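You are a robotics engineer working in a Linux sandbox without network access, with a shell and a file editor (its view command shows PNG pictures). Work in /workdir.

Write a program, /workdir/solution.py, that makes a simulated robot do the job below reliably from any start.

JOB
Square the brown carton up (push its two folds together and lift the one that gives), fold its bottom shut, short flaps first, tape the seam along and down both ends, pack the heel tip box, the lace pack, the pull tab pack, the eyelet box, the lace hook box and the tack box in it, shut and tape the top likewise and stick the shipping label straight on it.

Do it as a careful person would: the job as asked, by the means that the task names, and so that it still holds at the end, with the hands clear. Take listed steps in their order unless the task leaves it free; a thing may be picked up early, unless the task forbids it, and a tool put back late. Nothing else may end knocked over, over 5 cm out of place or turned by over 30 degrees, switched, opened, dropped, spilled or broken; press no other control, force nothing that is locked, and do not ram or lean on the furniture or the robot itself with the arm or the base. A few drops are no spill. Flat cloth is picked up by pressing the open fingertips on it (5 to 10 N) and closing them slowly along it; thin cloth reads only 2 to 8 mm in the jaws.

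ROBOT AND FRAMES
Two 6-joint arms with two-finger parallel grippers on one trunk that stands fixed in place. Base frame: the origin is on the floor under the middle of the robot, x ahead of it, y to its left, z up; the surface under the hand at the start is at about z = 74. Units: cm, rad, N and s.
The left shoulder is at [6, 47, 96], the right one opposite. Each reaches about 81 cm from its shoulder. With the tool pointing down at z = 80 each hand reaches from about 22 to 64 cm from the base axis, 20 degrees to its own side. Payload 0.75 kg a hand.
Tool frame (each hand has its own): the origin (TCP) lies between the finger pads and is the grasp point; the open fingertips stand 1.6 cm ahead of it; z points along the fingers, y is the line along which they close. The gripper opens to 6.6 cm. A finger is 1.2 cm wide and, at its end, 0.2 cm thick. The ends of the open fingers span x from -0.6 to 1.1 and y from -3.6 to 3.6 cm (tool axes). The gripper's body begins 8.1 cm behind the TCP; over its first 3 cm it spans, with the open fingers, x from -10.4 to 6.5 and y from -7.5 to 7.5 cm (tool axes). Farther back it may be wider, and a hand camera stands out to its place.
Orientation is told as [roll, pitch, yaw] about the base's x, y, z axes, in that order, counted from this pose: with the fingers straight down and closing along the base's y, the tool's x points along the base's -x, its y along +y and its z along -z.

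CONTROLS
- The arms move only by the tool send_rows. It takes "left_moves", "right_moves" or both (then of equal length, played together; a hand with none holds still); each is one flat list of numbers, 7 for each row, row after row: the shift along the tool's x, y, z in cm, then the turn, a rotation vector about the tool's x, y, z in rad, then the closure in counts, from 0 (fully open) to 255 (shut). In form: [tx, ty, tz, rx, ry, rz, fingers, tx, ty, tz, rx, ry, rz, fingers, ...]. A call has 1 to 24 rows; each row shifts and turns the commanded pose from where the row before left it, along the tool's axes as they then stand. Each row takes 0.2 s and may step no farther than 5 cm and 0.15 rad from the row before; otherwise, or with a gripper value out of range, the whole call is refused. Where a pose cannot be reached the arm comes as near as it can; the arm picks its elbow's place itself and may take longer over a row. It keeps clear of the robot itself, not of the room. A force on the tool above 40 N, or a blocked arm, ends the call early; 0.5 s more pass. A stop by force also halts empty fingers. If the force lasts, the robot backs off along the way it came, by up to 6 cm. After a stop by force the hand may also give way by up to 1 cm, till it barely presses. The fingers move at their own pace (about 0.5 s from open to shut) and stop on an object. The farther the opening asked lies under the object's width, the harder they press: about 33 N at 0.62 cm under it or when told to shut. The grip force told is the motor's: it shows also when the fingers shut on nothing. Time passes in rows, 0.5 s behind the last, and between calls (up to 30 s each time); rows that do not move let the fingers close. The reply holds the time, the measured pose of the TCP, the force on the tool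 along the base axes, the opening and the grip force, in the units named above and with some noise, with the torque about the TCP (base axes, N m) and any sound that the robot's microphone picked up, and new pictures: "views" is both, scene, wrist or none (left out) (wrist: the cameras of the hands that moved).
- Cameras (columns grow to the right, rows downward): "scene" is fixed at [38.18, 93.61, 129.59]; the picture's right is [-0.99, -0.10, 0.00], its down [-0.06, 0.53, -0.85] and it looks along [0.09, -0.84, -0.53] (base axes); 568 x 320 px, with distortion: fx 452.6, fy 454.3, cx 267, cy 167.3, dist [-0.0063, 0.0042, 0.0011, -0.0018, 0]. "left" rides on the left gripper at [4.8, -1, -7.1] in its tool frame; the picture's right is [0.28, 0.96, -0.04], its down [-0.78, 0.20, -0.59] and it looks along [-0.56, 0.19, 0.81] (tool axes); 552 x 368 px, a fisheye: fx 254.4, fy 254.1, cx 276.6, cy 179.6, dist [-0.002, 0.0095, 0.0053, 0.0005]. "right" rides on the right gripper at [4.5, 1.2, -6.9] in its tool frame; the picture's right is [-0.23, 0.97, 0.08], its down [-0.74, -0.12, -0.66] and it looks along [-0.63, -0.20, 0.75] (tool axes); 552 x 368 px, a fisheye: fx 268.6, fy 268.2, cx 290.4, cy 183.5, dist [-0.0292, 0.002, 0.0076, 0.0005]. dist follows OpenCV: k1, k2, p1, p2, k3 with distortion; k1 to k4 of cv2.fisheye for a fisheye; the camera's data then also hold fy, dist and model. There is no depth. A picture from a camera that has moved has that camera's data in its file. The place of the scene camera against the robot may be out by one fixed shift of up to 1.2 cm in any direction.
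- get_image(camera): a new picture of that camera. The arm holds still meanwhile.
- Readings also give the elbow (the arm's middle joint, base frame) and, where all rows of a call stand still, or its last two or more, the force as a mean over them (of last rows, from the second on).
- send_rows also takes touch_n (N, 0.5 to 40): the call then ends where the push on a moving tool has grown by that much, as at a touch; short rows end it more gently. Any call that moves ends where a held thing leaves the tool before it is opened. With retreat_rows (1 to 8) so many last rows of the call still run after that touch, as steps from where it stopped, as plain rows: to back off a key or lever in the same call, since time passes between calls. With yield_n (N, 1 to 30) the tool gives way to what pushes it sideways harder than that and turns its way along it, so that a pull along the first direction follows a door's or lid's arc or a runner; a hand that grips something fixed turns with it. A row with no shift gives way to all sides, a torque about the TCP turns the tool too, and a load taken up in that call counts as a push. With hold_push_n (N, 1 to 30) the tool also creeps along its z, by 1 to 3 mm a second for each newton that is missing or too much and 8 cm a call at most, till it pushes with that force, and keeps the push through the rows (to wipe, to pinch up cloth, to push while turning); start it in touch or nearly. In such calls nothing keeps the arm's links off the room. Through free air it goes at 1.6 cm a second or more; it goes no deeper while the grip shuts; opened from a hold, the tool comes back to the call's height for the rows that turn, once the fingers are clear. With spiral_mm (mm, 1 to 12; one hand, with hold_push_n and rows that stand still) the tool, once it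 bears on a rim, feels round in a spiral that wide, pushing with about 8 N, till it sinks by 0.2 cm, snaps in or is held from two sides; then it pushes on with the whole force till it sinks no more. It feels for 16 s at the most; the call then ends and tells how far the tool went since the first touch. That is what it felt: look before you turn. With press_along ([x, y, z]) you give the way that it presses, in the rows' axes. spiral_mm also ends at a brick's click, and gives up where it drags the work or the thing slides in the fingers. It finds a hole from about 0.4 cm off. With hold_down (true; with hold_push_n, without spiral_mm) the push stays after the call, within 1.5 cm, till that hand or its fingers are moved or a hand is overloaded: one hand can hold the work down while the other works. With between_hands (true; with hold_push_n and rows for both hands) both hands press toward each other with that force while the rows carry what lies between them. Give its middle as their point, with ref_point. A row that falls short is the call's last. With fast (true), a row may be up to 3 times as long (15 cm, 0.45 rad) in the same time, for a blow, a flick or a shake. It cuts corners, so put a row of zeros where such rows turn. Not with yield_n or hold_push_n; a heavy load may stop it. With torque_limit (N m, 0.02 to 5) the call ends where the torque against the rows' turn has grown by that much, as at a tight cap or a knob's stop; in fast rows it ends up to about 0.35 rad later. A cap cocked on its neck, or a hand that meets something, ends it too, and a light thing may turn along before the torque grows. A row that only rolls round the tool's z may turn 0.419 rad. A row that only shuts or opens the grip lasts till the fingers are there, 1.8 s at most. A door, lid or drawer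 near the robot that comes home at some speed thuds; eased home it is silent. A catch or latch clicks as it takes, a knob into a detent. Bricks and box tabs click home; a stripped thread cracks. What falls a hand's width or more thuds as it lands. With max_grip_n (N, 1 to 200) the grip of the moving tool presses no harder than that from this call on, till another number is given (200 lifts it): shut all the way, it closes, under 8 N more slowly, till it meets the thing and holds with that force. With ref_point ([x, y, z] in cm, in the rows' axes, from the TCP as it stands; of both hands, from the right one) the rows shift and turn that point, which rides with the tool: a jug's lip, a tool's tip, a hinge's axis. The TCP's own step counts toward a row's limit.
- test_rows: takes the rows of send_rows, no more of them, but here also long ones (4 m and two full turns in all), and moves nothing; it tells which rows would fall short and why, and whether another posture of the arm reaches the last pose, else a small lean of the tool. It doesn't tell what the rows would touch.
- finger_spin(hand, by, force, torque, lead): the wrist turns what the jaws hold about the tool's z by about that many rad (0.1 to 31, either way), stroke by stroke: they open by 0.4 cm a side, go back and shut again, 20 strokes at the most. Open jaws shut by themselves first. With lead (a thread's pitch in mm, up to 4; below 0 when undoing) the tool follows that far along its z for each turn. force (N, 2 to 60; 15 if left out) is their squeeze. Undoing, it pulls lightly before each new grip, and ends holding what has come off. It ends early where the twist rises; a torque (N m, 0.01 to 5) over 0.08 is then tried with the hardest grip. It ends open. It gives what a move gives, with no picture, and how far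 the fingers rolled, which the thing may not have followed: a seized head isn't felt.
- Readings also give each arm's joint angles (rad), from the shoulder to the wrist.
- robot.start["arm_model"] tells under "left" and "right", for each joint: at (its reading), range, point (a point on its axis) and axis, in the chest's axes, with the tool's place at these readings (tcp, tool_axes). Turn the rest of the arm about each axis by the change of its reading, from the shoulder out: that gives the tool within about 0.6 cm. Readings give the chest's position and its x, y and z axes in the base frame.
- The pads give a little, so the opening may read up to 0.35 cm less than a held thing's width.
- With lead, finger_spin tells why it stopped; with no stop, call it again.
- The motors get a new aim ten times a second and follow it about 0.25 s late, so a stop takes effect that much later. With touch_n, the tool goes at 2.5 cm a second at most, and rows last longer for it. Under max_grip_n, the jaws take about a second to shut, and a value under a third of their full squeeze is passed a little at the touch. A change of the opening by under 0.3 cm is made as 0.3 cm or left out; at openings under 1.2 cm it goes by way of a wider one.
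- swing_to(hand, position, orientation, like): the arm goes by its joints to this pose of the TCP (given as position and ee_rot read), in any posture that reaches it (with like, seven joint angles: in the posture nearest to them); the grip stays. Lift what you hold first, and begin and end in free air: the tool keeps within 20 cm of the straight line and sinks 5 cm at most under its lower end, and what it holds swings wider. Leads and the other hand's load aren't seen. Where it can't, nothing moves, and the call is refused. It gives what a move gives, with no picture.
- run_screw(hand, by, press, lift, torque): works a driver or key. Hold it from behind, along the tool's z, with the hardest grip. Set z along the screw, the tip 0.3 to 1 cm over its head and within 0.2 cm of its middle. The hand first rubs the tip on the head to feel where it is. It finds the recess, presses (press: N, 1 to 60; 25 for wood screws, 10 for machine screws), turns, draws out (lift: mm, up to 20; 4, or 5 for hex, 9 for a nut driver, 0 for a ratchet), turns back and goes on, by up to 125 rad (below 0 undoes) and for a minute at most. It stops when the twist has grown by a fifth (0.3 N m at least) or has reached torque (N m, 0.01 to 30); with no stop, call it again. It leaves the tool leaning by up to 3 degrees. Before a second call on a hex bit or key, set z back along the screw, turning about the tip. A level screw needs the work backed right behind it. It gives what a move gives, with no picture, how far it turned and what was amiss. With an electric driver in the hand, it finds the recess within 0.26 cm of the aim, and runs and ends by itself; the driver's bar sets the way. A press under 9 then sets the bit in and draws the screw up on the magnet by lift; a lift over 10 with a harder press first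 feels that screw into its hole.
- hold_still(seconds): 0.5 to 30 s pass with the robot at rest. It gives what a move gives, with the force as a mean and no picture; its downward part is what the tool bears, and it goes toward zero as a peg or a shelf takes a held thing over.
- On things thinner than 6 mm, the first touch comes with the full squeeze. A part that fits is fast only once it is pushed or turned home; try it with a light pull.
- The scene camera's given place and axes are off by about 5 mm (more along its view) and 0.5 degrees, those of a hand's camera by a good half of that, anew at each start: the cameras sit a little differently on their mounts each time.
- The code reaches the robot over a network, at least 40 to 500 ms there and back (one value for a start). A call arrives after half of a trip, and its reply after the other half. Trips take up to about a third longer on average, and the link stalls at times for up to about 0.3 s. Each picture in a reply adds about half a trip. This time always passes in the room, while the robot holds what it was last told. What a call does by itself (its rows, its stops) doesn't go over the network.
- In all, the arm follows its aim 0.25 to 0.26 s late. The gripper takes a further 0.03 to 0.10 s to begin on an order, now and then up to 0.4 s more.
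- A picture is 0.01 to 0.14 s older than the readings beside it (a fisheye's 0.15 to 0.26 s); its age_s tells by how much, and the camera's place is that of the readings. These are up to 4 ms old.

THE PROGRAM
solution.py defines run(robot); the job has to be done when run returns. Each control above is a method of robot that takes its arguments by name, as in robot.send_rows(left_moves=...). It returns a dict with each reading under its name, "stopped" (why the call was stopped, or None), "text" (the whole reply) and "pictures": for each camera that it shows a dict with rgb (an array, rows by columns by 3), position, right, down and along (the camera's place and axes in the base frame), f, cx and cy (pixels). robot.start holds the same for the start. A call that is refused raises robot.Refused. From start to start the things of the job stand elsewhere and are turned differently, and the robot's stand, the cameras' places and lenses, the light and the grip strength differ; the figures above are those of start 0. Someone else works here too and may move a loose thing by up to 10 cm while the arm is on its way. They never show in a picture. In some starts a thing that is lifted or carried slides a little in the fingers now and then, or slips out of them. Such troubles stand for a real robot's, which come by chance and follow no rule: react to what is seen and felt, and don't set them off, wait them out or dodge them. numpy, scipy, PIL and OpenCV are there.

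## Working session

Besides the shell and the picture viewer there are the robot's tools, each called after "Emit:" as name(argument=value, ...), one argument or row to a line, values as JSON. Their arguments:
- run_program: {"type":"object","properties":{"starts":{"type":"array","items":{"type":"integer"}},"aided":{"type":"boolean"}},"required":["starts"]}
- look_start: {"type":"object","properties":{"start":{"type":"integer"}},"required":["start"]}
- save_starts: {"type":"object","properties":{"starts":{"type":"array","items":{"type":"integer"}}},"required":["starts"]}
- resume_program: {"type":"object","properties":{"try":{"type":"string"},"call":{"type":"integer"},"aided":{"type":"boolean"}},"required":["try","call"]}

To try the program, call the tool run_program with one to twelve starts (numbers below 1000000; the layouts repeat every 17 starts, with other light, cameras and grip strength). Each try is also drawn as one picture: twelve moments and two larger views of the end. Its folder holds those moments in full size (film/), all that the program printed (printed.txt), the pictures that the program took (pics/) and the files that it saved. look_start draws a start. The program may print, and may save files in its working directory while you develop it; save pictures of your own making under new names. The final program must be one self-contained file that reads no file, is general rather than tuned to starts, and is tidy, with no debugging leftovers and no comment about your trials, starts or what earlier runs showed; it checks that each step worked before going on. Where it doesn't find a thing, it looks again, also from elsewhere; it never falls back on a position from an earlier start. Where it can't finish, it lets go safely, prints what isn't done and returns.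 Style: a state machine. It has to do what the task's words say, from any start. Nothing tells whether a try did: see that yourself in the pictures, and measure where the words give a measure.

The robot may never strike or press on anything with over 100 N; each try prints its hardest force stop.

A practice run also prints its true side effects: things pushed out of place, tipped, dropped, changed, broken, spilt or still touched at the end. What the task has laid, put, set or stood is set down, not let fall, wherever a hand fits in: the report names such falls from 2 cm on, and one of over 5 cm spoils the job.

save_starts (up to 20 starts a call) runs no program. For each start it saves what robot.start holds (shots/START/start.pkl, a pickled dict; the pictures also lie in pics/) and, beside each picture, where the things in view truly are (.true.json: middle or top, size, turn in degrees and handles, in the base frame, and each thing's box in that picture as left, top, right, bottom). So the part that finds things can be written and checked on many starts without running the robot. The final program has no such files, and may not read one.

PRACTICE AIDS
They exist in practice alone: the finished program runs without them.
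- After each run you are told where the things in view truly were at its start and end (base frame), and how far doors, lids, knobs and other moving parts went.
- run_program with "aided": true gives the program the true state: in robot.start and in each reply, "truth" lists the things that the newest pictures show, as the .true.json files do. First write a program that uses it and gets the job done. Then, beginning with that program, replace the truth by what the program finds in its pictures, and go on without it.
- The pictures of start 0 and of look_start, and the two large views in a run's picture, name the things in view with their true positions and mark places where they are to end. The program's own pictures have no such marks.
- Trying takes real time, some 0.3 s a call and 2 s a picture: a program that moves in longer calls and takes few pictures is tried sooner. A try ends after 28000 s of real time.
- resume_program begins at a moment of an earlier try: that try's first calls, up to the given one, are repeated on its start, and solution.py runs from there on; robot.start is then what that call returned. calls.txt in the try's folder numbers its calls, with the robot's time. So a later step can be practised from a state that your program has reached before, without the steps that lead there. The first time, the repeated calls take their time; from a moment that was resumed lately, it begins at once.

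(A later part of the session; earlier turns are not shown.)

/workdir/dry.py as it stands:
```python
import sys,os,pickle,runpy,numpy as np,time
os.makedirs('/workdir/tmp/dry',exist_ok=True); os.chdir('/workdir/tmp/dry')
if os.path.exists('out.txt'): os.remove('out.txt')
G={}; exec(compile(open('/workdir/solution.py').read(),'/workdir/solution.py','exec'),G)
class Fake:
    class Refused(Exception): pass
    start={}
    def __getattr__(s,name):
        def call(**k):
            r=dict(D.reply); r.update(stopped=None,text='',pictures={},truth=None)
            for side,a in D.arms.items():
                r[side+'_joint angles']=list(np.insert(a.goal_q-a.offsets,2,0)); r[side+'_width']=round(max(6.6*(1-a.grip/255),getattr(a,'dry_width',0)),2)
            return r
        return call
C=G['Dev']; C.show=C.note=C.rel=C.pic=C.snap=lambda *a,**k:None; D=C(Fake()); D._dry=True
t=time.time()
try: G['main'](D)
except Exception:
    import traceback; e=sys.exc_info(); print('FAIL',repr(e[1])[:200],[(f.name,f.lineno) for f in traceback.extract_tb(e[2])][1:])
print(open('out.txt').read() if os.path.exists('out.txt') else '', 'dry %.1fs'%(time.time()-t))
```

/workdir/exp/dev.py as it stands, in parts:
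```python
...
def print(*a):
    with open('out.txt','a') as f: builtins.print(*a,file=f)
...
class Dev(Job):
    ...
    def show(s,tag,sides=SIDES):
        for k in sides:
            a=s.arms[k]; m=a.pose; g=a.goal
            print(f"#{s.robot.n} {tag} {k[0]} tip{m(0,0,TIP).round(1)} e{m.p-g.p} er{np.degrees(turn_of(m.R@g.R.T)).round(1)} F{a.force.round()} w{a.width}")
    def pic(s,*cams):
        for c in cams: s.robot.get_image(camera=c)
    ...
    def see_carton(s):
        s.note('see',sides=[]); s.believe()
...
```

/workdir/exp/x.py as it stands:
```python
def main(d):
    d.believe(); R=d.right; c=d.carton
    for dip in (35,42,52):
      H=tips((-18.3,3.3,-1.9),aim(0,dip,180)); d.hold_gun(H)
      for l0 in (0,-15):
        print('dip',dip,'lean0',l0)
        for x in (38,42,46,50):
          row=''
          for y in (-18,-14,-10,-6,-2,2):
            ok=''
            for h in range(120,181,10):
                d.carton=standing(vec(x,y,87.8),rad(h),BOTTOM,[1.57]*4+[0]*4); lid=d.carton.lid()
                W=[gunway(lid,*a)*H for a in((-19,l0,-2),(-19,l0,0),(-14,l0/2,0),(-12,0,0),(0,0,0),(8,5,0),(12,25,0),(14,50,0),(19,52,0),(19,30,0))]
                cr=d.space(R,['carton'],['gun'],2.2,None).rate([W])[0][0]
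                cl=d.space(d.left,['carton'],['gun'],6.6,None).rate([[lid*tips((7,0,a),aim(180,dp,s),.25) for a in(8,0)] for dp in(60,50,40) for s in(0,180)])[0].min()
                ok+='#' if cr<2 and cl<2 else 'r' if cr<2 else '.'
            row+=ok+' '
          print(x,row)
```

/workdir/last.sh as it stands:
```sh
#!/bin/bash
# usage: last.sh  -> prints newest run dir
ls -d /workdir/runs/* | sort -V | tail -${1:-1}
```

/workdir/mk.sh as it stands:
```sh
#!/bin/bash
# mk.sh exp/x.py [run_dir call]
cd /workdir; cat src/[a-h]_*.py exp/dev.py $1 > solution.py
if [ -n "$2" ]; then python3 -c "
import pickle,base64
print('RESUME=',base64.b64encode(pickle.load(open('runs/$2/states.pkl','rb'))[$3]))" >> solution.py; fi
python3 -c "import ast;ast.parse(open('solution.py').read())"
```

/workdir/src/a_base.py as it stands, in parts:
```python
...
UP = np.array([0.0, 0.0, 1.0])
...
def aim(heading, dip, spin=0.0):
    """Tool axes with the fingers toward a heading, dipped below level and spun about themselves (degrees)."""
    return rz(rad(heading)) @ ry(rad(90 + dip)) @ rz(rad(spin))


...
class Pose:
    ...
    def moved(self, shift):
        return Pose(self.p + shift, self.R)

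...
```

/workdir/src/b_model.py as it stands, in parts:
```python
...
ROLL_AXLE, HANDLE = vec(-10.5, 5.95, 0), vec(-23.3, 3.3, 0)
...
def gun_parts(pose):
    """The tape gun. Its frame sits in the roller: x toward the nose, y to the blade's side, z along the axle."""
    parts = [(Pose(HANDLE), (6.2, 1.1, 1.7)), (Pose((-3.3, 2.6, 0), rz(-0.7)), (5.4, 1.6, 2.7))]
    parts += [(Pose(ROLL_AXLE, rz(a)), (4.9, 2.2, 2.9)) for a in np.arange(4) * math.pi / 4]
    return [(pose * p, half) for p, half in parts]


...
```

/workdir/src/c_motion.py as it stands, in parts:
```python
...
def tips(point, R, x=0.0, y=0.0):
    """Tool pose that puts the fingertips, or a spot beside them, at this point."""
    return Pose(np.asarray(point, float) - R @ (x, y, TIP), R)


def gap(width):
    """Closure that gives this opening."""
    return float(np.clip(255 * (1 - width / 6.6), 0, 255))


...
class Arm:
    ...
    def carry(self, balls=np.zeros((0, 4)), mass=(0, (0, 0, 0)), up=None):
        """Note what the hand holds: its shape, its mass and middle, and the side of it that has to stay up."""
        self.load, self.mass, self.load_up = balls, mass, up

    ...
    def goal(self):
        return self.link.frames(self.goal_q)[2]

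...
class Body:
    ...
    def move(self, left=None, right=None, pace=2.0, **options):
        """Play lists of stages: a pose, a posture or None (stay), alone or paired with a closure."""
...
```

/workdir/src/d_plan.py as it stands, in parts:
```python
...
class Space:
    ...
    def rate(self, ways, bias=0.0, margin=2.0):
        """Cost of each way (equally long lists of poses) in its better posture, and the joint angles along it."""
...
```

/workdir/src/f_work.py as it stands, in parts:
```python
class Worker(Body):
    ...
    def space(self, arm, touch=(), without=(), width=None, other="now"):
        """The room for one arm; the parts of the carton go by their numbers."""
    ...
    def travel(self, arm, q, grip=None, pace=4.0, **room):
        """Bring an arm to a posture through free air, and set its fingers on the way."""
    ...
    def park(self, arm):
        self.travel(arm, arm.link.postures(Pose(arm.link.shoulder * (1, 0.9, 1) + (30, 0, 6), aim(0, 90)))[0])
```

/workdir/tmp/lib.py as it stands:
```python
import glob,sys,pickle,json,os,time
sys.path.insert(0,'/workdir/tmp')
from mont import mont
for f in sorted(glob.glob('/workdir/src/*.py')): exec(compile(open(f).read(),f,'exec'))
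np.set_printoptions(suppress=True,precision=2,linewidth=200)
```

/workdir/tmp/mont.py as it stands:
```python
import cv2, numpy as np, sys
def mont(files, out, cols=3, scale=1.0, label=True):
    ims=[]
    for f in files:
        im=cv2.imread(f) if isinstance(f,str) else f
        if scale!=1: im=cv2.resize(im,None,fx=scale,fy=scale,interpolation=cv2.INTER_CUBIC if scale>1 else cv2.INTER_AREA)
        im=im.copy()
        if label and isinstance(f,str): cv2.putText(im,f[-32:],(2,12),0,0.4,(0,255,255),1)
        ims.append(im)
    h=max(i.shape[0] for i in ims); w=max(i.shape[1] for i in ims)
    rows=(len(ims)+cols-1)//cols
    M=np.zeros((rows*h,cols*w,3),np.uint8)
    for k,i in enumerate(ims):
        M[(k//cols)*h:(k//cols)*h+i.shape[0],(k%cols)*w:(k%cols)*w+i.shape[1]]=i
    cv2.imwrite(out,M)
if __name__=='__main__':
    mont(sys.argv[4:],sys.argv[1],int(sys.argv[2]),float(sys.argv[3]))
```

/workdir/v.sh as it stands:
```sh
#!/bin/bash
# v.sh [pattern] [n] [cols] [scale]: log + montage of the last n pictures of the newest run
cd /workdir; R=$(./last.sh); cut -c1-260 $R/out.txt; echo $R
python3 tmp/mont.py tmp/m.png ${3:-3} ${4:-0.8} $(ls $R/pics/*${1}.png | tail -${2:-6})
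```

```bash
cd /workdir && cat exp/dev.py && for f in f2 f3 f4 f5 f6 t3 t4 t5 g2 h1; do echo "#### $f"; cat exp/$f.py; done
```

```text
np.set_printoptions(suppress=True, precision=2, linewidth=200)
import time, pickle, builtins, base64, zlib, sys
def print(*a):
    with open('out.txt','a') as f: builtins.print(*a,file=f)
CAL={(41.6,9.6):dict(left=([1.68,0.71,-0.68,-4.68,-1.78,-2.26],[-0.1,0.3,0.39],[-0.4,0.04,-0.03]),right=([0.77,0.48,-0.67,-2.18,-1.28,0.2],[0.06,-0.01,0.16],[0.01,-0.22,0.]),shift=(0.74,0.02,0.1))}
def enc(o):
    if isinstance(o,dict): return {k:enc(v) for k,v in o.items()}
    if type(o) in (list,tuple): return type(o)(enc(v) for v in o)
    if type(o).__name__ in globals() and hasattr(o,'__dict__'): return {'@':type(o).__name__,'d':enc(o.__dict__)}
    return o
def dec(o):
    if isinstance(o,dict):
        if '@' in o:
            x=object.__new__(globals()[o['@']]); x.__dict__.update(dec(o['d'])); return x
        return {k:dec(v) for k,v in o.items()}
    if type(o) in (list,tuple): return type(o)(dec(v) for v in o)
    return o
class Spy:
    def __init__(s,robot): s._r=robot; s.n=0; s.Refused=robot.Refused; s.start=dict(robot.start); s.hook=None; s.before=None
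    def __getattr__(s,name):
        def call(**k):
            if s.before: s.before()
            s.n+=1
            r=getattr(s._r,name)(**k)
            if s.hook: s.hook(name,r)
            return r
        return call
class Dev(Job):
    def __init__(s, robot):
        spy=Spy(robot); s.T={}; s._fresh={}; s._states={}; s._pics=[]; s._calls=[]; s.v={}; s.shift=np.zeros(3)
        res=globals().get('RESUME')
        if res:
            st=dec(pickle.loads(zlib.decompress(base64.b64decode(res)))); spy.start={**st['reply'],**spy.start}
            spy.start.setdefault('arm_model',{k:{'point':[0,[6,y,0]]} for k,y in zip(SIDES,(47,-47))})
        Job.__init__(s,spy); spy.hook=s.hook; spy.before=s.snap
        if res:
            spy.n=st.pop('n'); st.pop('reply'); arms=st.pop('arms'); s.__dict__.update(st)
            for k in SIDES: s.arms[k].__dict__.update(arms[k].__dict__)
        else: s.hook('start',spy.start)
    def known(s):
        c=CAL[tuple(s.T['brown carton']['centre'][:2])]
        for k,a in s.arms.items():
            o,ms,mt=c[k]; a.offsets=np.radians(o); a.mount_shift=vec(*ms); a.mount_turn=np.radians(mt); s.anchor(a)
        s.shift=vec(*c['shift']); s.table=s.T['brown carton']['foot_top_z'][0]+s.shift[2]
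        t=s.T['brown carton']; s.carton=Carton(lying(*(t['centre']+s.shift)[:2],rad(t['yaw']),s.table),rad(2))
        s.believe()
    def snap(s):
        st={k:v for k,v in s.__dict__.items() if k[0]!='_' and k not in('robot','left','right','reply','views')}
        st.update(n=s.robot.n,reply={k:v for k,v in s.reply.items() if k not in('pictures','truth')})
        st=enc(st)
        for k,v in getattr(s,'_told',{}).items(): st['arms'][k]['d'].update(v)
        s._states[s.robot.n]=zlib.compress(pickle.dumps(st))
    def hook(s,name,r):
        s._told={k:enc(dict(goal_q=a.goal_q,drift=a.drift,grip=a.grip,told=a.told)) for k,a in s.arms.items()}
        if r.get('truth') and r.get('pictures'):
            for t in r['truth']: s.T[t['name']]=t; s._fresh[t['name']]=t
        for c,p in (r.get('pictures') or {}).items():
            s._pics.append(dict(n=s.robot.n,cam=c,data=p,truth=r.get('truth'),arms=enc(s.arms),carton=enc(s.carton),table=s.table,things=enc(s.things),tag=sys._getframe(3).f_code.co_name))
        if name!='get_image':
            if name!='start': s._fresh={}
            s._calls.append((name,r.get('stopped'),r.get('t'),{k:(a.told.p,a.told.R,joints_read(r,k),r[k+'_contact_force'],r[k+'_ft_torque'],a.drift,a.goal_q-a.offsets) for k,a in s.arms.items() if k+'_contact_force' in r}))
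            for l in r.get('text','').split('\n'):
                if l and not l.startswith(('t:','left_','right_','chest','truth','pictures','taken')) and 'joints allow' not in l and 'stops so far' not in l: print('   TXT',s.robot.n,l[:220])
    def show(s,tag,sides=SIDES):
        for k in sides:
            a=s.arms[k]; m=a.pose; g=a.goal
            print(f"#{s.robot.n} {tag} {k[0]} tip{m(0,0,TIP).round(1)} e{m.p-g.p} er{np.degrees(turn_of(m.R@g.R.T)).round(1)} F{a.force.round()} w{a.width}")
    def pic(s,*cams):
        for c in cams: s.robot.get_image(camera=c)
    def true_carton(s):
        return true_carton(s._fresh,s.T,s.shift,s.carton)
    def believe(s):
        c=s.true_carton()
        if c: s.carton=c
        for n,t in s.T.items():
            if 'carton' in n or 'size' not in t or 'centre' not in t: continue
            P=Pose(t['centre']+s.shift,rz(rad(t['yaw'])))
            if 'gun' in n:
                if not len(s.right.load): s.gun=P*Pose((14.13,-5.05,0)); s.things['gun']=gun_parts(s.gun)
            else: s.things[n]=[(P,np.array(t['size'])/2)]
    def note(s,tag,cams=('scene',),sides=SIDES):
        s.show(tag,sides); s.pic(*cams); c=s.true_carton()
        if c: print('    TRUE',describe(c))
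    def rel(s,walls=(LEFT,RIGHT)):
        s.pic('scene'); c=s.true_carton(); W=wall_frames(c.pose,c.corner)
        print('#%d'%s.robot.n,'corner %.1f'%math.degrees(c.corner),'x',c.pose.R[:,0],np.degrees(c.flaps(c.upper_end())).round(),*[(W[k].inv()(a.pose(-0.25,0,TIP)),a.pose.p-a.goal.p) for k,a in zip(walls,(s.left,s.right))])
    def why(s,arm,way,**room):
        sp=s.space(arm,other=None,**room); q=arm.link.solve(np.array([a.p for a in way]),np.array([a.R for a in way])); q=np.unwrap(q,axis=1)
        print(arm.side,'cost',sp.rate([way])[0],'stretch',np.round([arm.link.stretch(p) for p in way]))
        for k in (0,1): print('   slack',arm.link.slack(q[k]-arm.offsets),'bend',q[k,:,4].round(1))
        print('   free',sp.clearance(q[0]).round(1))
    def see_carton(s):
        s.note('see',sides=[]); s.believe()
    def see_gun_in_hand(s):
        s.pic('right'); g=s._fresh.get('red tape gun')
        if not g: return
        T=s.right.pose.inv(); a=T(g['centre']+s.shift); b=T(g['handles'][0]+s.shift); G=s.grasp.inv(); A,B=vec(-14.13,5.05,0),vec(-23.5,3.3,0)
        e=(a-b)@G.R; R=G.R@ry(-math.atan2(e[2],e[0])); G=Pose((a+b)/2-R@(A+B)/2,R); s.hold_gun(G.inv())
        print('   grasp',s.grasp(0,0,TIP),'dip %.1f'%math.degrees(math.asin(-s.grasp.R[2,2])))
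    def plan_both(s,ways,bias=0.0,limit=12.0,**room):
        try: return Job.plan_both(s,ways,bias,limit,**room)
        except Setback:
            for j,a in enumerate((s.left,s.right)):
                W=[[p[j] for p in w] for w in ways]; s.why(a,W[s.space(a,other=None,**room).rate(W)[0].argmin()],**room)
            raise
    def save(s):
        s.snap()
        pickle.dump(s._pics,open('pics.pkl','wb')); pickle.dump(s._calls,open('calls.pkl','wb')); pickle.dump(s._states,open('states.pkl','wb'))
WALLS=('front','right','back','left')
PARTS=['brown carton']+['brown carton %s wall'%w for w in WALLS[1:]]+['brown carton %s %s flap'%(w,e) for e in('bottom','top') for w in WALLS]
def describe(c):
    return f"mid{c.middle().round(1)} x{c.pose.R[:,0]} z{c.pose.R[:,2]} corner {math.degrees(c.corner):.1f} flaps{np.degrees(c.folds).round().astype(int)}"
def true_carton(F,T,shift,prior=None):
    corner=prior.corner if prior else rad(2)
    for k in (1,2,3):
        if PARTS[k] in F: corner=rad(F[PARTS[k]]['now'] if k!=2 else 180-F[PARTS[k]]['now'])
    c=Carton(Pose(),corner,[rad(T[n]['now']) if n in T else 0 for n in PARTS[4:]]); B=c.boxes(); a=[];b=[]
    for k,n in enumerate(PARTS):
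        if n in F:
            a.append(B.p[k]); b.append(F[n]['centre']+shift)
            if k>=4: a.append(c.crease(k%4,BOTTOM if k<8 else TOP).p); b.append(F[n]['pivot']+shift)
    if len(a)<3: return None
    a=np.array(a); b=np.array(b)
    if np.linalg.svd(a-a.mean(0))[1][1]<2: return None
    R=Rotation.align_vectors(b-b.mean(0),a-a.mean(0))[0].as_matrix(); c.pose=Pose(b.mean(0)-R@a.mean(0),R)
    return c
def eye(target,heading,dip,dist,spin=0):
    R=aim(heading,dip,spin); v=R@unit(vec(-0.3,0,0.95)); cam=vec(*target)-v*dist
    return Pose(cam-R@vec(4.6,0,-7),R)
def run(robot):
    d=Dev(robot)
    try: main(d)
    except Exception:
        import traceback; e=sys.exc_info(); print('FAIL',repr(e[1])[:200],[(f.name,f.lineno) for f in traceback.extract_tb(e[2])][1:])
    d.save()
def gunway(lid,s,lean,press=0.0):
    """s: tape coordinate from the lid's middle, toward the robot positive"""
    a=abs(s)-(LONG/2+CARD); ang=np.clip(a/2.0,0,1)*math.pi/2; r=ROLLER-press
    p=vec(np.sign(s)*(min(abs(s),LONG/2+CARD)+r*math.sin(ang)),0,r*math.cos(ang)-max(a-2.0,0))
    l=rad(lean); return lid*Pose(p,axes(vec(0,1,0),x=vec(-math.sin(l),0,-math.cos(l))))
def gunchk(d,tag,cams=('scene',)):
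    d.pic(*cams); H=d.grasp; c=d.true_carton() or d.carton; G=d.right.pose*H.inv(); L=c.lid(); g=d._fresh.get('red tape gun')
    e=(g['centre']-vec(*g['handles'][0]))@G.R if g else vec(9.37,1.75,0)
    print('#%d'%d.robot.n,tag,L.inv()(G.p).round(1),'lag',((d.right.pose.p-d.right.goal.p)@L.R).round(1),'mid',c.middle()[:2].round(1),np.degrees(c.flaps(c.upper_end())[::2]).round(),'tw',(np.degrees(e[1:]/e[0])-(10.7,0)).round())
    for n,t in d._fresh.items():
        if 'tape' in n and 'gun' not in n: print(t)
def peek(d,arm,target,eyes,**room):
    """point the hand camera at target from the best of these places"""
    ways=[];bias=[]
    for j,e in enumerate(eyes):
        v=unit(vec(*target)-e)
        for roll in range(0,360,30):
          for off in (0.1,0.35,0.7):
            R=axes(v,x=UP)@rz(rad(roll))@ry(off); ways.append([Pose(e-R@vec(4.6,0,-7),R)]); bias.append(j*0.5+0.2*abs(off-0.2))
    i,q=d.space(arm,**room).choose(ways,bias); d.travel(arm,q[0]); d.pic(arm.side)
#### f2
def standing(middle,yaw,end):
    return Carton(Pose(middle,rz(yaw)@(np.eye(3) if end==TOP else rx(math.pi))),math.pi/2)
def main(d):
    d.pic('scene'); d.believe(); c0=d.carton; end=c0.upper_end()
    c1=standing(vec(44,0,c0.middle()[2]),rad(-90),end)
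    def pinch(c,k,tilt,spin,back=0):
        f=c.crease(k,end)
        return f*tips((0,0,FLAP-3),ry(math.pi+rad(tilt))@rz(rad(spin))).ahead(-back)
    opts=[(t,s1,s2) for t in(0,15,30) for s1 in(0,180) for s2 in(0,180)]
    ways=[[(pinch(c,LEFT,t,s1,b),pinch(c,RIGHT,-t,s2,b)) for c,b in((c0,6),(c0,0),(c1,0),(c1,6))] for t,s1,s2 in opts]
    i,q=d.plan_both(ways,touch=['carton'],width=4); w=ways[i]; print(opts[i],d.cost)
    d.travel_both(q,gap(4)); d.both(w[1:2],pace=1.5); d.both([((None,SHUT),(None,SHUT))]*2); d.note('pinched')
    d.both(w[2:3],pace=.5); d.note('moved')
    d.both([((None,gap(4)),(None,gap(4)))]*2+w[3:]); d.note('let go'); d.believe(); c0=d.carton
    def on(k,fold,dip,off=0.0,r=6,spin=180):
        out=c0.crease(k,end).R[:,1]
        return tips(c0.crease(k,end,rad(fold))(0,CARD/2+off,r),aim(math.degrees(math.atan2(-out[1],-out[0])),dip,spin),0.75)
    way=lambda k:[on(k,0,40,4),on(k,0,40,1)]+[on(k,f,np.interp(f,(0,130),(40,85))) for f in (15,30,50,75,95,110,125,140)]
    W=list(zip(way(LEFT),way(RIGHT)))
    i,q=d.plan_both([W],touch=['carton'],without=[4,5,6,7],width=6.6); d.travel_both(q,OPEN)
    for p in W[1:]:
        ok=d.both([p],pace=1); d.rel()
        if not ok or norm(d.left.pose.p-d.left.goal.p)>1.5: break
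    d.robot.hold_still(seconds=12); d.note('held')
    d.move(d.left.goal.ahead(-16),d.right.goal.ahead(-16)); d.note('up',('scene','left'))
    d.robot.hold_still(seconds=5); d.note('wait',sides=[])
#### f3
def main(d):
    d.pic('scene'); d.believe(); c0=d.carton; end=c0.upper_end()
    c1=standing(vec(45,2,c0.middle()[2]),rad(-20),end,c0.folds)
    def pinch(c,k,along,tilt,spin,back=0):
        return c.crease(k,end)*tips((along,0,FLAP-3.5+back),ry(math.pi+rad(tilt))@rz(rad(spin)))
    opts=[(k,a,t,s) for k in(FRONT,BACK) for a in(-8,0,8) for t in(-45,-30,-15,0,15,30,45) for s in(0,180)]
    mid=lambda s:Carton(c0.pose.toward(c1.pose,s),c0.corner)
    ways=[[pinch(mid(f),*o,b) for f,b in((0,6),(0,0),(.25,0),(.5,0),(.75,0),(1,0),(1,6))] for o in opts]
    d.park(d.right)
    i,q=d.space(d.left,without=['carton'],width=4).choose(ways,[(o[2]/60)**2 for o in opts]); w=ways[i]; print(opts[i])
    d.travel(d.left,q[0],gap(4)); d.move(left=[w[1],(None,SHUT),None,None]+w[2:-1]+[None,(None,gap(4)),None,w[-1]],pace=1.2); d.carton=c1; d.note("turned",sides=[]); d.believe()
    c=d.carton; lid=c.lid(); kl,kr=c.facing(0,-1),c.facing(0,1)
    def on(k,fold,dip,along,r,spin,off=0.0,head=0,y=0):
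        f=c.crease(k,end,rad(fold)); out=c.crease(k,end).R[:,1]
        return tips(f(0,CARD/2+off,r)+lid.R[:,0]*along,aim(math.degrees(math.atan2(-out[1],-out[0])),dip)@rx(rad(head))@rz(rad(spin)),0.25,y)
    opts=[(a,b,ar,hr,dr) for a in(1,-1) for b in(0,180) for ar in (5,2,-1,-4) for hr in (0,-20,20) for dr in (35,50)]
    def pair(fl,fr,a,b,ar,hr,dr,off=0):
        return (on(kl,fl,np.interp(fl,(0,60,97),(35,55,90)),np.interp(fl,(45,75),((5+ar)/2,5)),5.3,90*a,off,head=np.interp(fl,(0,70),(-10,-35)),y=-3.3*a),
                on(kr,fr,np.interp(fr,(0,90),(25,dr)),np.interp(fl,(45,75),((5+ar)/2,ar)),5.0,b,off,hr*fr/97))
    ways=[[pair(0,0,*o,4),pair(0,0,*o,1)]+[pair(fl,fr,*o) for fl,fr in((15,15),(30,30),(45,45),(60,62),(68,82),(75,96),(86,97),(97,97))] for o in opts]
    0 and [d.why(a,[p[j] for p in w],touch=['carton'],without=[4,5,6,7]) for w in (ways[0],ways[3]) for j,a in enumerate((d.left,))]
    i,q=d.plan_both(ways,[abs(o[2]-5)*.1+abs(o[3])*.02 for o in opts],touch=['carton'],without=[4,5,6,7],width=6.6); w=ways[i]; print(opts[i],d.cost); d.travel_both(q,OPEN)
    for p in w[1:]:
        ok=d.both([p],pace=1); d.rel((kl,kr))
        if not ok or norm(d.left.pose.p-d.left.goal.p)>1.8: break
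    d.robot.hold_still(seconds=5); d.note('held')
    d.move(right=d.right.goal.ahead(-12)); d.note('up',('scene','left','right'))
#### f4
def main(d):
    d.pic('scene'); d.believe(); c=d.carton; end=c.upper_end(); lid=c.lid(); kl,kr=c.facing(0,-1),c.facing(0,1)
    def on(k,fold,dip,r,spin,off=0.0):
        f=c.crease(k,end,rad(fold)); out=c.crease(k,end).R[:,1]
        return tips(f(0,CARD/2+off,r),aim(math.degrees(math.atan2(-out[1],-out[0])),dip,spin),0.25)
    opts=[(a,b,dr) for a in(0,180) for b in(0,180) for dr in (40,50,60)]
    def pair(f,a,b,dr,off=0):
        return tuple(on(k,f,np.interp(f,(0,90),(30,dr)),6,s,off) for k,s in((kl,a),(kr,b)))
    ways=[[pair(0,*o,4),pair(0,*o,1)]+[pair(f,*o) for f in(20,40,60,80,95,103)] for o in opts]
    i,q=d.plan_both(ways,touch=['carton'],without=[4,5,6,7],width=6.6); w=ways[i]; print(opts[i],d.cost); d.travel_both(q,OPEN)
    for p in w[1:]:
        ok=d.both([p],pace=1); d.rel((kl,kr))
        if not ok or norm(d.left.pose.p-d.left.goal.p)>2.5: break
    d.robot.hold_still(seconds=12); d.note('held')
    d.both([pair(80,*opts[i]),pair(55,*opts[i],1),pair(40,*opts[i],4)]); d.note('up',sides=[])
    d.carton.flaps(end)[[0,2]]=rad(55); d.believe(); d.park(d.right); c=d.carton; lid=c.lid()
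    hold=lambda h,dip,spin,along=7:lid*tips((along,0,h),aim(180,dip,spin),0.25)
    opts=[(dip,s) for dip in(40,50,60) for s in(0,180)]
    ways=[[hold(h,*o) for h in(9,5,3,1,0,-.7,-1.4)] for o in opts]
    i,q=d.space(d.left,['carton'],[4,6],width=6.6).choose(ways); print(opts[i]); d.travel(d.left,q[0],OPEN)
    for p in ways[i][1:]:
        ok=d.move(p,pace=1); d.note('press',sides=['left'])
        if not ok: break
    d.pic('left')
#### f5
def main(d):
    d.see_carton(); d.fold_short(118); d.see_carton(); d.slide((43,-2),rad(-25)); d.see_carton()
    flaps = d.carton.facing(0, -1), d.carton.facing(0, 1)
    w=[tuple(d.on_flap(k,f,np.interp(f,(0,90),(25,dp)),180,o) for k,dp in zip(flaps,(45,60))) for f,o in((0,4),(0,1),(15,0),(25,0),(35,0),(45,0),(55,0),(70,0),(85,0),(100,0))]
    i,q=d.plan_both([w],touch=['carton'],without=[4,5,6,7],width=6.6); d.travel_both(q,OPEN)
    for p in w[1:]:
        ok=d.both([p],pace=1); d.rel(flaps)
        if not ok or norm(d.left.pose.p-d.left.goal.p)>4: break
#### f6
def main(d):
    d.see_carton(); d.slide((42,-10),rad(-35)); d.see_carton(); lid=d.carton.lid()
    flaps = d.carton.facing(0, -1), d.carton.facing(0, 1)
    wedge=lambda z:lid*tips((0,0,z),aim(-90,80),0.25)
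    push=lambda f,o=0:d.on_flap(flaps[0],f,15+f*.2,180,o,40)
    w=[(push(0,4),wedge(z)) for z in(10,4,2,1,0,-1,-2,-3.2)]+[(push(f,o),wedge(-3.2)) for f,o in((0,1),(15,0),(30,0),(45,0),(58,0))]
    i,q=d.plan_both([w],touch=['carton'],without=[4,5,6,7],width=6.6); print(d.cost); d.travel_both(q,SHUT,OPEN)
    for p in w[1:]:
        ok=d.both([p],pace=1); d.rel(flaps)
        if not ok or norm(d.left.pose.p-d.left.goal.p)>3 or norm(d.right.pose.p-d.right.goal.p)>3: return
    d.robot.hold_still(seconds=6); d.move([push(30),push(10,3)]); d.move(right=wedge(12)); d.note('end')
#### t3
def main(d):
    d.believe(); R=d.right; d.gun=Pose((53.55,-40.11,77),rz(rad(-7))); d.things["gun"]=gun_parts(d.gun)
    d.slide((42,-10),rad(-35)); d.see_carton(); d.crease_long(); d.see_carton(); d.park(R); d.hold_seam(); d.take_gun()
    lid=d.carton.lid()
    W=[gunway(lid,*a)*d.grasp for a in((-19,0,-2.5),(-19,0,0),(-14,0,0),(-12,0,0),(0,0,0),(8,5,0),(12,25,0),(14,50,0),(19,52,0),(19,30,0))]
    i,q=d.space(R,['carton'],other=None).choose([W]); d.travel(R,q[0],pace=2.5); d.see_gun_in_hand(); d.see_carton(); lid=d.carton.lid()
    for a in((-19,0,-1),(-19,0,0),(-19,0,.6),(-19,0,1.2),(-17,0,1.0),(-14.4,0,1.0),(-13.4,0,.4),(-12.4,0,.4),(-11,0,1.0),(-9,0,1.2),(-6,0,1.2)):
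        ok=d.move(right=gunway(lid,*a)*d.grasp,pace=0.6); gunchk(d,str(a),['scene'])
        if not ok: break
    d.pic('right','left')
#### t4
def main(d):
    R=d.right; lid=d.carton.lid()
    def run(A):
        for a in A:
            assert d.move(right=gunway(lid,*a)*d.grasp,pace=0.5); gunchk(d,str(a),['scene'])
    run(((-19,0,2.0),(-15,0,2.0),(-14.4,0,.5),(-13.2,0,-.3),(-11.3,0,-.3),(-11.3,0,1.3),(-8,0,1.3),(0,0,1.3)))
    A=((6,0,1.3),(11,10,1.3),(11.5,15,-.3),(13.4,35,-.5),(15.2,52,-.5),(15.2,52,.8),(15.2,52,1.6),(17,52,1.6),(19,52,1.6),(19,42,1),(19,32,.5),(19,32,-1),(19,32,-3),(19,40,-9))
    W=[gunway(lid,*a)*d.grasp for a in((0,0,0),)+A]
    opts=[(x,h,dp,s) for x in(-3,1,5) for h in(90,115,140) for dp in(35,50) for s in(0,90,180,270)]
    side=lambda x,h,dp,s,z:lid*tips((x,-6.3,z),aim(h,dp,s),.25)
    i,q=d.plan_both([[(side(*o,0),w) for w in W] for o in opts],touch=['carton'],width=0); print(opts[i],d.cost)
    d.move(d.left.goal.moved(UP*6)); gunchk(d,'left off')
    d.travel(d.left,d.left.link.nearest(side(*opts[i],4),q[0]),SHUT); d.move(side(*opts[i],-1.8),pace=1); d.show('side',['left'])
    run(A)
#### t5
def main(d):
    R=d.right; lid=d.carton.lid()
    def run(A):
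        for a in A:
            assert d.move(right=gunway(lid,*a)*d.grasp,pace=0.5); gunchk(d,str(a),['scene'])
    run(((19,52,2.2),(20,52,2.2),(20,40,2.0),(20,30,1.8),(20,20,1.4),(20,12,1.0),(20,12,-2),(22,12,-2),(22,20,-4),(20,30,-10)))
#### g2
def chk(d,H,tag):
    g=d.fresh.get('red tape gun')
    if g:
        G=(d.right.pose*H.inv()).inv(); print('  GUN',tag,G(vec(*g['centre'])+d.shift)-(-14.13,5.05,0),G(vec(*g['handles'][0])+d.shift)-(-23.5,3.3,0),g['yaw'],g['tilt'])
    for n,t in d.fresh.items():
        if 'tape' in n and 'gun' not in n: print(t)
def main(d):
    d.jgo(right=eye((44,-35,77),20,70,24)); d.pic('right')
    g=d.T['red tape gun']; G=Pose(vec(*g['centre'])+d.shift,rz(rad(g['yaw'])))*Pose((14.13,-5.05,0))
    H=tips((-18,3.3,-1.9),aim(0,60)); d.v['H']=(H.p,H.R); d.v['G']=(G.p,G.R)
    d.jgo(right=(G*H).moved(UP*7))
    d.go(right=G*H,pace=1,tag='down')
    d.go(right=[(None,255),None],tag='shut')
    d.pic('right'); chk(d,H,'shut')
    d.go(right=(G*H).moved(UP*15),pace=1,tag='up')
    d.pic('right'); chk(d,H,'up')
    d.jgo(right=gunpose((52,-10,86),180,20)*H.inv(),left=tips((45,2,80),aim(-90,50)),tag='over',pace=2)
    d.pic('right'); chk(d,H,'upright')
    d.go(left=tips((45,2,74.8),aim(-90,50)),right=gunpose((52,-10,78),180,20)*H.inv(),pace=1,tag='near')
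    d.pic('left'); chk(d,H,'near')
    d.go(right=gunpose((52,-10,76.0),180,20)*H.inv(),pace=0.5,tag='press')
    d.pic('left'); chk(d,H,'press')
    d.go(right=gunpose((44,-10,76.0),180,20)*H.inv(),pace=0.7,tag='roll')
    d.pic('left'); chk(d,H,'roll')
    d.go(right=gunpose((38,-10,76.0),180,20)*H.inv(),pace=0.7,tag='roll')
    d.pic('left','right','scene'); chk(d,H,'roll')
    d.go(right=gunpose((36,-10,80.0),180,20)*H.inv(),pace=0.7,tag='lift')
    d.pic('left'); chk(d,H,'lift')
    d.go(right=gunpose((36,-10,80.0),180,-30)*H.inv(),pace=0.7,tag='tilt')
    d.pic('left'); chk(d,H,'tilt'); d.truth()
#### h1
def main(d):
    d.jgo(right=eye((42,10,104),90,0,30))
    for R,c,g in ((aim(0,90,0),(0,0,-8),0),(aim(-90,90,0),(0,0,-8),0),(aim(-90,90,0),(0,0,-8),255),(aim(-90,0,0),(-2,0,-8),0),(aim(0,45,0),(0,0,-20),0)):
        d.jgo(left=(Pose(vec(42,10,104)-R@vec(*c),R),g),tag='p'); d.go(left=[None,None]); d.pic('right')
    for t,h,dp in (((20,0,83),110,25),((15,10,95),120,0),((75,10,85),45,20)):
        d.jgo(left=Pose((40,40,100),aim(0,90)),right=eye(t,h,dp,45 if h<100 else 35),tag='v'); d.go(left=[None,None]); d.pic('right')
    d.truth(names=('leaf','feeder','board'))
```

```bash
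cd /workdir && cat tmp/cal3.py; ls tmp; ls runs | tail -20; cat runs/047_start0/out.txt | tail -20; cat shots/0/pics/000_scene.true.json | head -c 5000
```

```text
import lib
from lib import *
from cal2 import jac
def edges(cam,B,r):
    if not hasattr(cam,'ch'):
        im=cv2.GaussianBlur(cam.rgb.astype(np.float32),(0,0),0.6); cam.im=im
        cam.ch=np.log((im[...,0]+8)/(im[...,1]+8))
        cam.dark=cv2.dilate(cv2.morphologyEx((im.max(2)<0.45*np.percentile(im.max(2),75)).astype(np.float32),cv2.MORPH_OPEN,np.ones((7,7))),np.ones((7,7)))
    idx,loc,uv,n,beh=B.contour(cam,0.7); k=np.isinf(beh); idx,loc,uv,n=idx[k],loc[k],uv[k],n[k]
    s=np.arange(-r-3,r+3.1,0.5); q=uv[:,None]+n[:,None]*s[None,:,None]
    pr=sample(cam.ch,q); g=-np.gradient(pr,axis=1)*(1-sample(cam.dark,q))
    if r>4: g*=(np.roll(pr,-5,1)<-0.03)*(np.roll(pr,5,1)>0.02)
    g[:,:5]=0;g[:,-5:]=0
    j=np.clip(g.argmax(1),5,len(s)-6); a=np.arange(len(j)); ok=g[a,j]>0.02
    w=np.maximum(0,-np.gradient(pr,axis=1))[a[:,None],j[:,None]+np.arange(-4,5)]**2; off=s[j]+0.5*(w*np.arange(-4,5)).sum(1)/(w.sum(1)+1e-9)
    return idx[ok],loc[ok],(uv+n*off[:,None])[ok],n[ok]
from scipy.optimize import least_squares
for s in (0,3,12):
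    log=pickle.load(open(f'/workdir/runs/006_start{s}/log.pkl','rb'))
    T={t['name']:t for l in log for t in (l[3].get('truth') or [])}
    a=np.array(T['brown carton back wall']['pivot']);b=np.array(T['brown carton left wall']['centre']); c=T['brown carton']
    c0=vec(*c['centre'][:2],math.atan2(*(a-b)[1::-1]),c['foot_top_z'][0])
    V=[]
    for n,tag,cmd,r in log:
        for k,p in (r.get('pictures') or {}).items():
            cam=Camera(p); L=Linkage(k,(6,47 if k=='left' else -47,96)); q=joints_read(r,k); V.append([k,cam,L,q,L.frames(q)[2].inv()*cam.pose,jac(L,q)[2]])
    sg=np.r_[[2,2,.1,1],([.04,.015,.015,.06,.04,.06]+[.2]*3+[.005]*3)*2,[0.5,1e-9,.005,.005,.02,.02,.1],[.3,.3,.3]]
    x=np.zeros(len(sg))
    def setup(x):
        lib.INSET[:]=0.3+x[35:37]; lib.FLAP=8.63+x[37]
        for k,cam,L,q,m,tau in V:
            o=x[4:16] if k=='left' else x[16:28]
            cam.pose=L.frames(q+o[:6]+x[29:35]*tau)[2]*Pose(m.p+o[6:9],turn(o[9:])@m.R)
        return carton_boxes(lying(*(c0+x[:4])),rad(2))
    for r in (45,30,15,6,3,3):
        B=setup(x); E=[edges(v[1],B,r) for v in V]; h0=B.half.copy()
        def res(x):
            B=setup(x); return np.concatenate([((v[1].project(B.place(i,l*B.half[i]/h0[i]))-t)*n).sum(1)+x[28] for v,(i,l,t,n) in zip(V,E)])
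        r0=res(x); J=np.array([(res(x+e*sg*1e-2)-r0)/1e-2 for e in np.eye(len(x))]).T; d=np.zeros(len(x))
        for _ in range(8):
            sc=max(.5,r/5); w=1/(1+((r0+J@d)/sc)**2)/sc**2/4
            d=np.linalg.solve(J.T@(J*w[:,None])+np.eye(len(x)),-J.T@(w*r0)-x/sg)
        x=x+d*sg
    print(s,len(r0),'med',np.median(np.abs(res(x))).round(2),'carton',x[:4]*[1,1,57.3,1],'bias',x[28].round(2),'flex',np.degrees(x[29:35]),'dims',x[35:])
    for o in (x[4:16],x[16:28]): print('   ',np.degrees(o[:6]),o[6:9],np.degrees(o[9:]))
    print('    mount jitter',np.std([v[4].p for v in V if v[0]=='left'],0))
a.png
b.png
c.png
cal.pkl
cal.py
cal2.py
cal3.py
d.png
dims.py
dry
fitload.py
lay.py
layouts.pkl
lib.py
m.png
mont.py
o1.py
o2.py
o3.py
ortho.py
servo.py
servo2.py
t1.py
tipshape.py
tt.py
029_start0
030_start0
031_start0
032_start0
033_start0
034_start0
035_start0
036_start0
037_start0
038_start0
039_start0
040_start0
041_start0
042_start0
043_start0
044_start0
045_start0
046_start0
047_start0
048_start0
#148 (19, 52, 2.2) [13.1  0.1 -5.6] lag [ 1.   0.6 -0.5] mid [42.9 -9.9] [90. 90.] tw [-3.  2.]
#150 (20, 52, 2.2) [13.   0.  -6.7] lag [ 0.9  0.5 -0.7] mid [42.9 -9.9] [90. 90.] tw [-4.  2.]
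   TXT 151 heard: snap
#152 (20, 40, 2.0) [13.3 -0.2 -5.7] lag [1.1 0.6 0.2] mid [42.9 -9.9] [90. 90.] tw [-4.  1.]
#154 (20, 30, 1.8) [14.  -0.2 -5.2] lag [1.3 0.7 0.6] mid [43.  -9.9] [90. 90.] tw [-4.  2.]
#156 (20, 20, 1.4) [14.6 -0.3 -4.9] lag [1.3 0.7 0.9] mid [43.  -9.9] [90. 90.] tw [-4.  2.]
#158 (20, 12, 1.0) [15.  -0.5 -4.3] lag [1.4 0.5 1.4] mid [43.  -9.9] [90. 90.] tw [-4.  2.]
#160 (20, 12, -2) [16.6 -0.3 -5.5] lag [0.5 0.3 0.2] mid [43.  -9.9] [90. 90.] tw [-4.  1.]
#162 (22, 12, -2) [18.2 -0.9 -6.4] lag [1.8 0.2 1.3] mid [43.  -9.9] [90. 90.] tw [-1.  3.]
#164 (22, 20, -4) [18.2  0.3 -8.2] lag [ 0.1  0.5 -0.5] mid [43.  -9.9] [90. 90.] tw [-1.  2.]
#166 (20, 30, -10) [24.   0.1 -6.2] lag [ 0.1  0.4 -0.5] mid [43.  -9.9] [90. 90.] tw [-1.  2.]
{"time_s": 0.0, "things": [{"name": "brown carton", "centre": [41.6, 9.6, 74.2], "size": [24.0, 10.1, 0.4], "yaw": -88.0, "tilt": 0, "foot_top_z": [74.0, 74.4], "box": [257, 208, 310, 213]}, {"name": "heel tip box", "centre": [66.9, 41.7, 76.5], "size": [7.4, 5.3, 3.7], "yaw": 143.0, "tilt": 0, "foot_top_z": [74.6, 78.3], "box": [87, 240, 143, 296]}, {"name": "brown carton inside", "top": [37.1, 9.5, 82.9], "size": [22.8, 15.8], "yaw": -88.0}, {"name": "lace pack", "centre": [59.4, 33.4, 75.9], "size": [8.9, 4.2, 2.6], "yaw": 64.0, "tilt": 0, "foot_top_z": [74.6, 77.3], "box": [148, 215, 201, 263]}, {"name": "pull tab pack", "centre": [72.6, 34.2, 75.8], "size": [7.9, 4.2, 2.3], "yaw": 44.0, "tilt": 0, "foot_top_z": [74.6, 76.9], "box": [74, 218, 128, 258]}, {"name": "eyelet box", "centre": [52.0, 36.4, 76.2], "size": [6.4, 4.8, 3.2], "yaw": 74.0, "tilt": 0, "foot_top_z": [74.6, 77.8], "box": [192, 230, 234, 275]}, {"name": "lace hook box", "centre": [63.9, 26.4, 76.2], "size": [5.8, 4.8, 3.2], "yaw": 145.0, "tilt":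 0, "foot_top_z": [74.6, 77.8], "box": [142, 193, 182, 230]}, {"name": "tack box", "centre": [59.4, 44.3, 76.1], "size": [5.8, 4.2, 3.0], "yaw": 78.0, "tilt": 0, "foot_top_z": [74.6, 77.6], "box": [133, 262, 179, 308]}, {"name": "shipping label", "centre": [62.0, -42.8, 81.6], "size": [7.6, 11.4, 0.0], "yaw": -89.0, "tilt": 0, "foot_top_z": [81.5, 81.6], "box": [211, 57, 251, 67]}, {"name": "brown carton back bottom flap", "centre": [32.7, -7.7, 75.2], "handles": [[29.4, -11.7, 75.2]], "moves": "turns", "axis": [0.03, -1.0, 0.0], "pivot": [37.0, -7.5, 75.2], "now": 0.0, "shut_open": [90.0, 0.0], "box": [307, 117, 347, 164]}, {"name": "brown carton front bottom flap", "centre": [32.2, 9.3, 74.2], "handles": [[28.6, 13.1, 74.2]], "moves": "turns", "axis": [-0.03, 1.0, 0.0], "pivot": [36.5, 9.4, 74.2], "now": 0.0, "shut_open": [90.0, 0.0], "box": [309, 162, 353, 214]}, {"name": "brown carton left bottom flap", "centre": [32.5, 12.8, 74.9], "handles": [[29.1, 10.0, 75.0]], "moves": "turns", "axis": [0.03, -1.0, 0.03], "pivot": [36.8, 13.0, 74.9], "now": 0.0, "shut_open": [90.0, 0.0], "box": [306, 163, 351, 212]}, {"name": "brown carton back wall", "centre": [42.1, -7.4, 75.2], "moves": "turns", "axis": [-1.0, -0.03, 0.0], "pivot": [42.5, -19.4, 75.0], "now": 178.0, "shut_open": [90.0, 0.0], "box": [263, 115, 309, 163]}, {"name": "brown carton left wall", "centre": [41.5, 13.1, 74.9], "moves": "turns", "axis": [-1.0, -0.03, 0.0], "pivot": [41.7, 4.6, 75.0], "now": 2.0, "shut_open": [90.0, 0.0], "box": [258, 160, 308, 211]}, {"name": "brown carton back top flap", "centre": [51.5, -7.1, 75.2], "handles": [[55.0, -7.0, 75.2]], "moves": "turns", "axis": [-0.03, 1.0, 0.0], "pivot": [47.2, -7.2, 75.2], "now": 0.0, "shut_open": [90.0, 0.0], "box": [227, 114, 270, 160]}, {"name": "brown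 carton front top flap", "centre": [51.0, 9.9, 74.2], "handles": [[54.4, 10.0, 74.2]], "moves": "turns", "axis": [0.03, -1.0, 0.0], "pivot": [46.7, 9.7, 74.2], "now": 0.0, "shut_open": [90.0, 0.0], "box": [215, 160, 263, 209]}]}
```

View /workdir/start0/pics/000_scene.png

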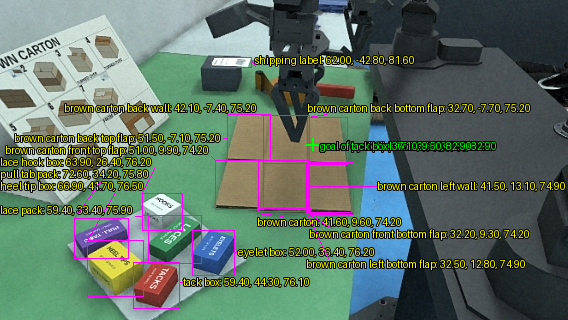

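```bash
cd /workdir && cat > exp/r1.py <<'E'
def main(d):
    R=d.right; d.see_carton()
    d.move(d.left.goal.moved(UP*7)); d.park(d.left)
    for dip in (50,56,62,68,74):
        home=d.gun*tips((-17.3,HANDLE[1],-1.9),aim(0,dip,180))
        load=R.load; R.load=load[:0]; up=R.load_up; R.load_up=None
        c,q=d.space(R,['table'],width=5).rate([[home.moved(UP*h) for h in (14,7,0)]]); R.load=load; R.load_up=up
        print(dip,c)
        if c[0]<1.5: break
    d.travel(R,q[0][0],pace=2.5)
    def chk(tag):
        d.pic('scene','right'); g=d._fresh.get('red tape gun'); d.show(tag,['right'])
        if g: print('    ',g['centre'],g['yaw'],g['tilt'],g['handles'])
    chk('above')
    for h in (8,5,2,0):
        ok=d.move(right=home.moved(UP*h),pace=.7); chk('h%d'%h)
        if not ok: break
    d.move(right=[(None,gap(5)),None]); d.move(right=home.moved(UP*8)); R.carry(); chk('free')
    d.things['gun']=gun_parts(d.gun); d.see_carton()
E
./mk.sh exp/r1.py 047_start0 166 && python3 dry.py
```

```text
50 [38.22]
56 [23.58]
62 [6.]
68 [2.34]
74 [0.97]
 dry 0.4s
```

Emit:
resume_program(
  try="047_start0",
  call=166,
  aided=true,
)

```text
start 0: the program ran to its end; ended at 292 s after 24 calls; force stops 0; side effects: none; picture: runs/049_start0/film.png
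truly, at the start (base frame, cm): brown carton middle [41.6, 9.6, 74.2], turned -88.0 degrees; heel tip box middle [66.9, 41.7, 76.5], turned 143.0 degrees; brown carton inside top [37.1, 9.5, 82.9], turned -88.0 degrees; lace pack middle [59.4, 33.4, 75.9], turned 64.0 degrees; pull tab pack middle [72.6, 34.2, 75.8], turned 44.0 degrees; eyelet box middle [52.0, 36.4, 76.2], turned 74.0 degrees; lace hook box middle [63.9, 26.4, 76.2], turned 145.0 degrees; tack box middle [59.4, 44.3, 76.1], turned 78.0 degrees; shipping label middle [62.0, -42.8, 81.6], turned -89.0 degrees; brown carton back bottom flap middle [32.7, -7.7, 75.2], turned to 0.0 degrees (shut 90.0, open 0.0); brown carton front bottom flap middle [32.2, 9.3, 74.2], turned to 0.0 degrees (shut 90.0, open 0.0); brown carton left bottom flap middle [32.5, 12.8, 74.9], turned to 0.0 degrees (shut 90.0, open 0.0); brown carton back wall middle [42.1, -7.4, 75.2], turned to 178.0 degrees (shut 90.0, open 0.0); brown carton left wall middle [41.5, 13.1, 74.9], turned to 2.0 degrees (shut 90.0, open 0.0); brown carton back top flap middle [51.5, -7.1, 75.2], turned to 0.0 degrees (shut 90.0, open 0.0); brown carton front top flap middle [51.0, 9.9, 74.2], turned to 0.0 degrees (shut 90.0, open 0.0)
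truly, at the end (base frame, cm): brown carton middle [37.1, -16.7, 87.7], turned -36.0 degrees; heel tip box middle [66.9, 41.7, 76.5], turned 143.0 degrees; brown carton inside top [42.2, -9.7, 92.1], turned -36.0 degrees; lace pack middle [59.4, 33.4, 75.9], turned 64.0 degrees; pull tab pack middle [72.6, 34.2, 75.8], turned 44.0 degrees; eyelet box middle [52.0, 36.4, 76.2], turned 74.0 degrees; lace hook box middle [63.9, 26.4, 76.2], turned 145.0 degrees; tack box middle [59.4, 44.3, 76.1], turned 78.0 degrees; shipping label middle [62.0, -42.8, 81.6], turned -89.0 degrees; red tape gun middle [39.4, -33.7, 76.9], turned -6.0 degrees; brown carton front top flap middle [37.2, -16.6, 78.3], turned to 1.2 degrees (shut 90.0, open 0.0); brown carton front bottom flap middle [39.7, -13.2, 92.7], turned to 90.2 degrees (shut 90.0, open 0.0); brown carton right wall middle [52.1, -16.8, 87.7], turned to 89.9 degrees (shut 90.0, open 0.0); brown carton right top flap middle [52.1, -16.8, 78.7], turned to -0.0 degrees (shut 90.0, open 0.0); brown carton left bottom flap middle [35.9, -5.0, 92.4], turned to 90.0 degrees (shut 90.0, open 0.0); brown carton back bottom flap middle [44.8, -6.1, 92.7], turned to 90.3 degrees (shut 90.0, open 0.0)
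truly, parts that move: brown carton back bottom flap turns from 90 (shut) to 0 (open) degrees: 0 at the start, 0 to 90.3 on the way, 90.3 at the end; brown carton front bottom flap turns from 90 (shut) to 0 (open) degrees: 0 at the start, 0 to 90.2 on the way, 90.2 at the end; brown carton left bottom flap turns from 90 (shut) to 0 (open) degrees: 0 at the start, 0 to 90 on the way, 90 at the end; brown carton back wall turns from 90 (shut) to 0 (open) degrees: 178 at the start, 90.1 to 178 on the way, 90.1 at the end; brown carton left wall turns from 90 (shut) to 0 (open) degrees: 2 at the start, 2 to 89.9 on the way, 89.9 at the end; brown carton back top flap turns from 90 (shut) to 0 (open) degrees: 0 at the start, -1.1 to 0 on the way, -0.2 at the end; brown carton front top flap turns from 90 (shut) to 0 (open) degrees: 0 at the start, 0 to 1.2 on the way, 1.2 at the end; brown carton left top flap turns from 90 (shut) to 0 (open) degrees: -0 at the start, -0 to -0 on the way, -0 at the end
```

```bash
cd /workdir && ./v.sh scene 6 3 0.8
```

```text
    TRUE mid[43.  -9.9 87.8] x[ 0.81 -0.59 -0.  ] z[-0. -0. -1.] corner 89.9 flaps[90 90 90 90  0  0 -1  0]
50 [38.22]
56 [23.58]
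62 [6.]
68 [2.34]
74 [0.97]
#173 above r tip[ 36.6 -34.9  88.5] e[-0.18 -0.2  -0.57] er[-0.1  0.6  0.5] F[-9. -3. -2.] w2.17
     [40.0, -33.6, 88.5] -7.0 33 [[32.0, -34.4, 93.6]]
#176 h8 r tip[ 36.6 -35.1  82.9] e[-0.14 -0.4  -0.18] er[0.3 0.1 0.7] F[-0.  2.  5.] w2.2
     [40.0, -33.7, 83.2] -6.0 27 [[31.5, -34.5, 87.5]]
#179 h5 r tip[ 36.6 -35.   79.9] e[-0.2  -0.3  -0.22] er[0.4 0.2 0.3] F[3. 1. 6.] w2.2
     [39.9, -33.7, 80.9] -7.0 16 [[30.8, -34.4, 83.6]]
#182 h2 r tip[ 36.5 -35.   76.9] e[-0.23 -0.25 -0.21] er[0.1 0.2 0.4] F[3. 1. 5.] w2.2
     [39.7, -33.6, 78.6] -7.0 7 [[30.3, -34.2, 79.7]]
#185 h0 r tip[ 36.5 -35.   75. ] e[-0.29 -0.31 -0.11] er[0.2 0.5 0.5] F[0. 1. 5.] w2.2
     [39.5, -33.6, 77.1] -7.0 1 [[30.0, -34.3, 77.2]]
#189 free r tip[ 36.9 -34.8  83.3] e[ 0.15 -0.08  0.16] er[ 0.4 -0.6  0.3] F[ -1.   0. -10.] w4.99
     [39.4, -33.7, 76.9] -6.0 0 [[29.9, -34.4, 76.9]]
    TRUE mid[43.  -9.6 87.8] x[ 0.81 -0.59 -0.  ] z[-0.  0. -1.] corner 89.9 flaps[90 90 90 90  1  0 -1  0]
/workdir/runs/049_start0
```

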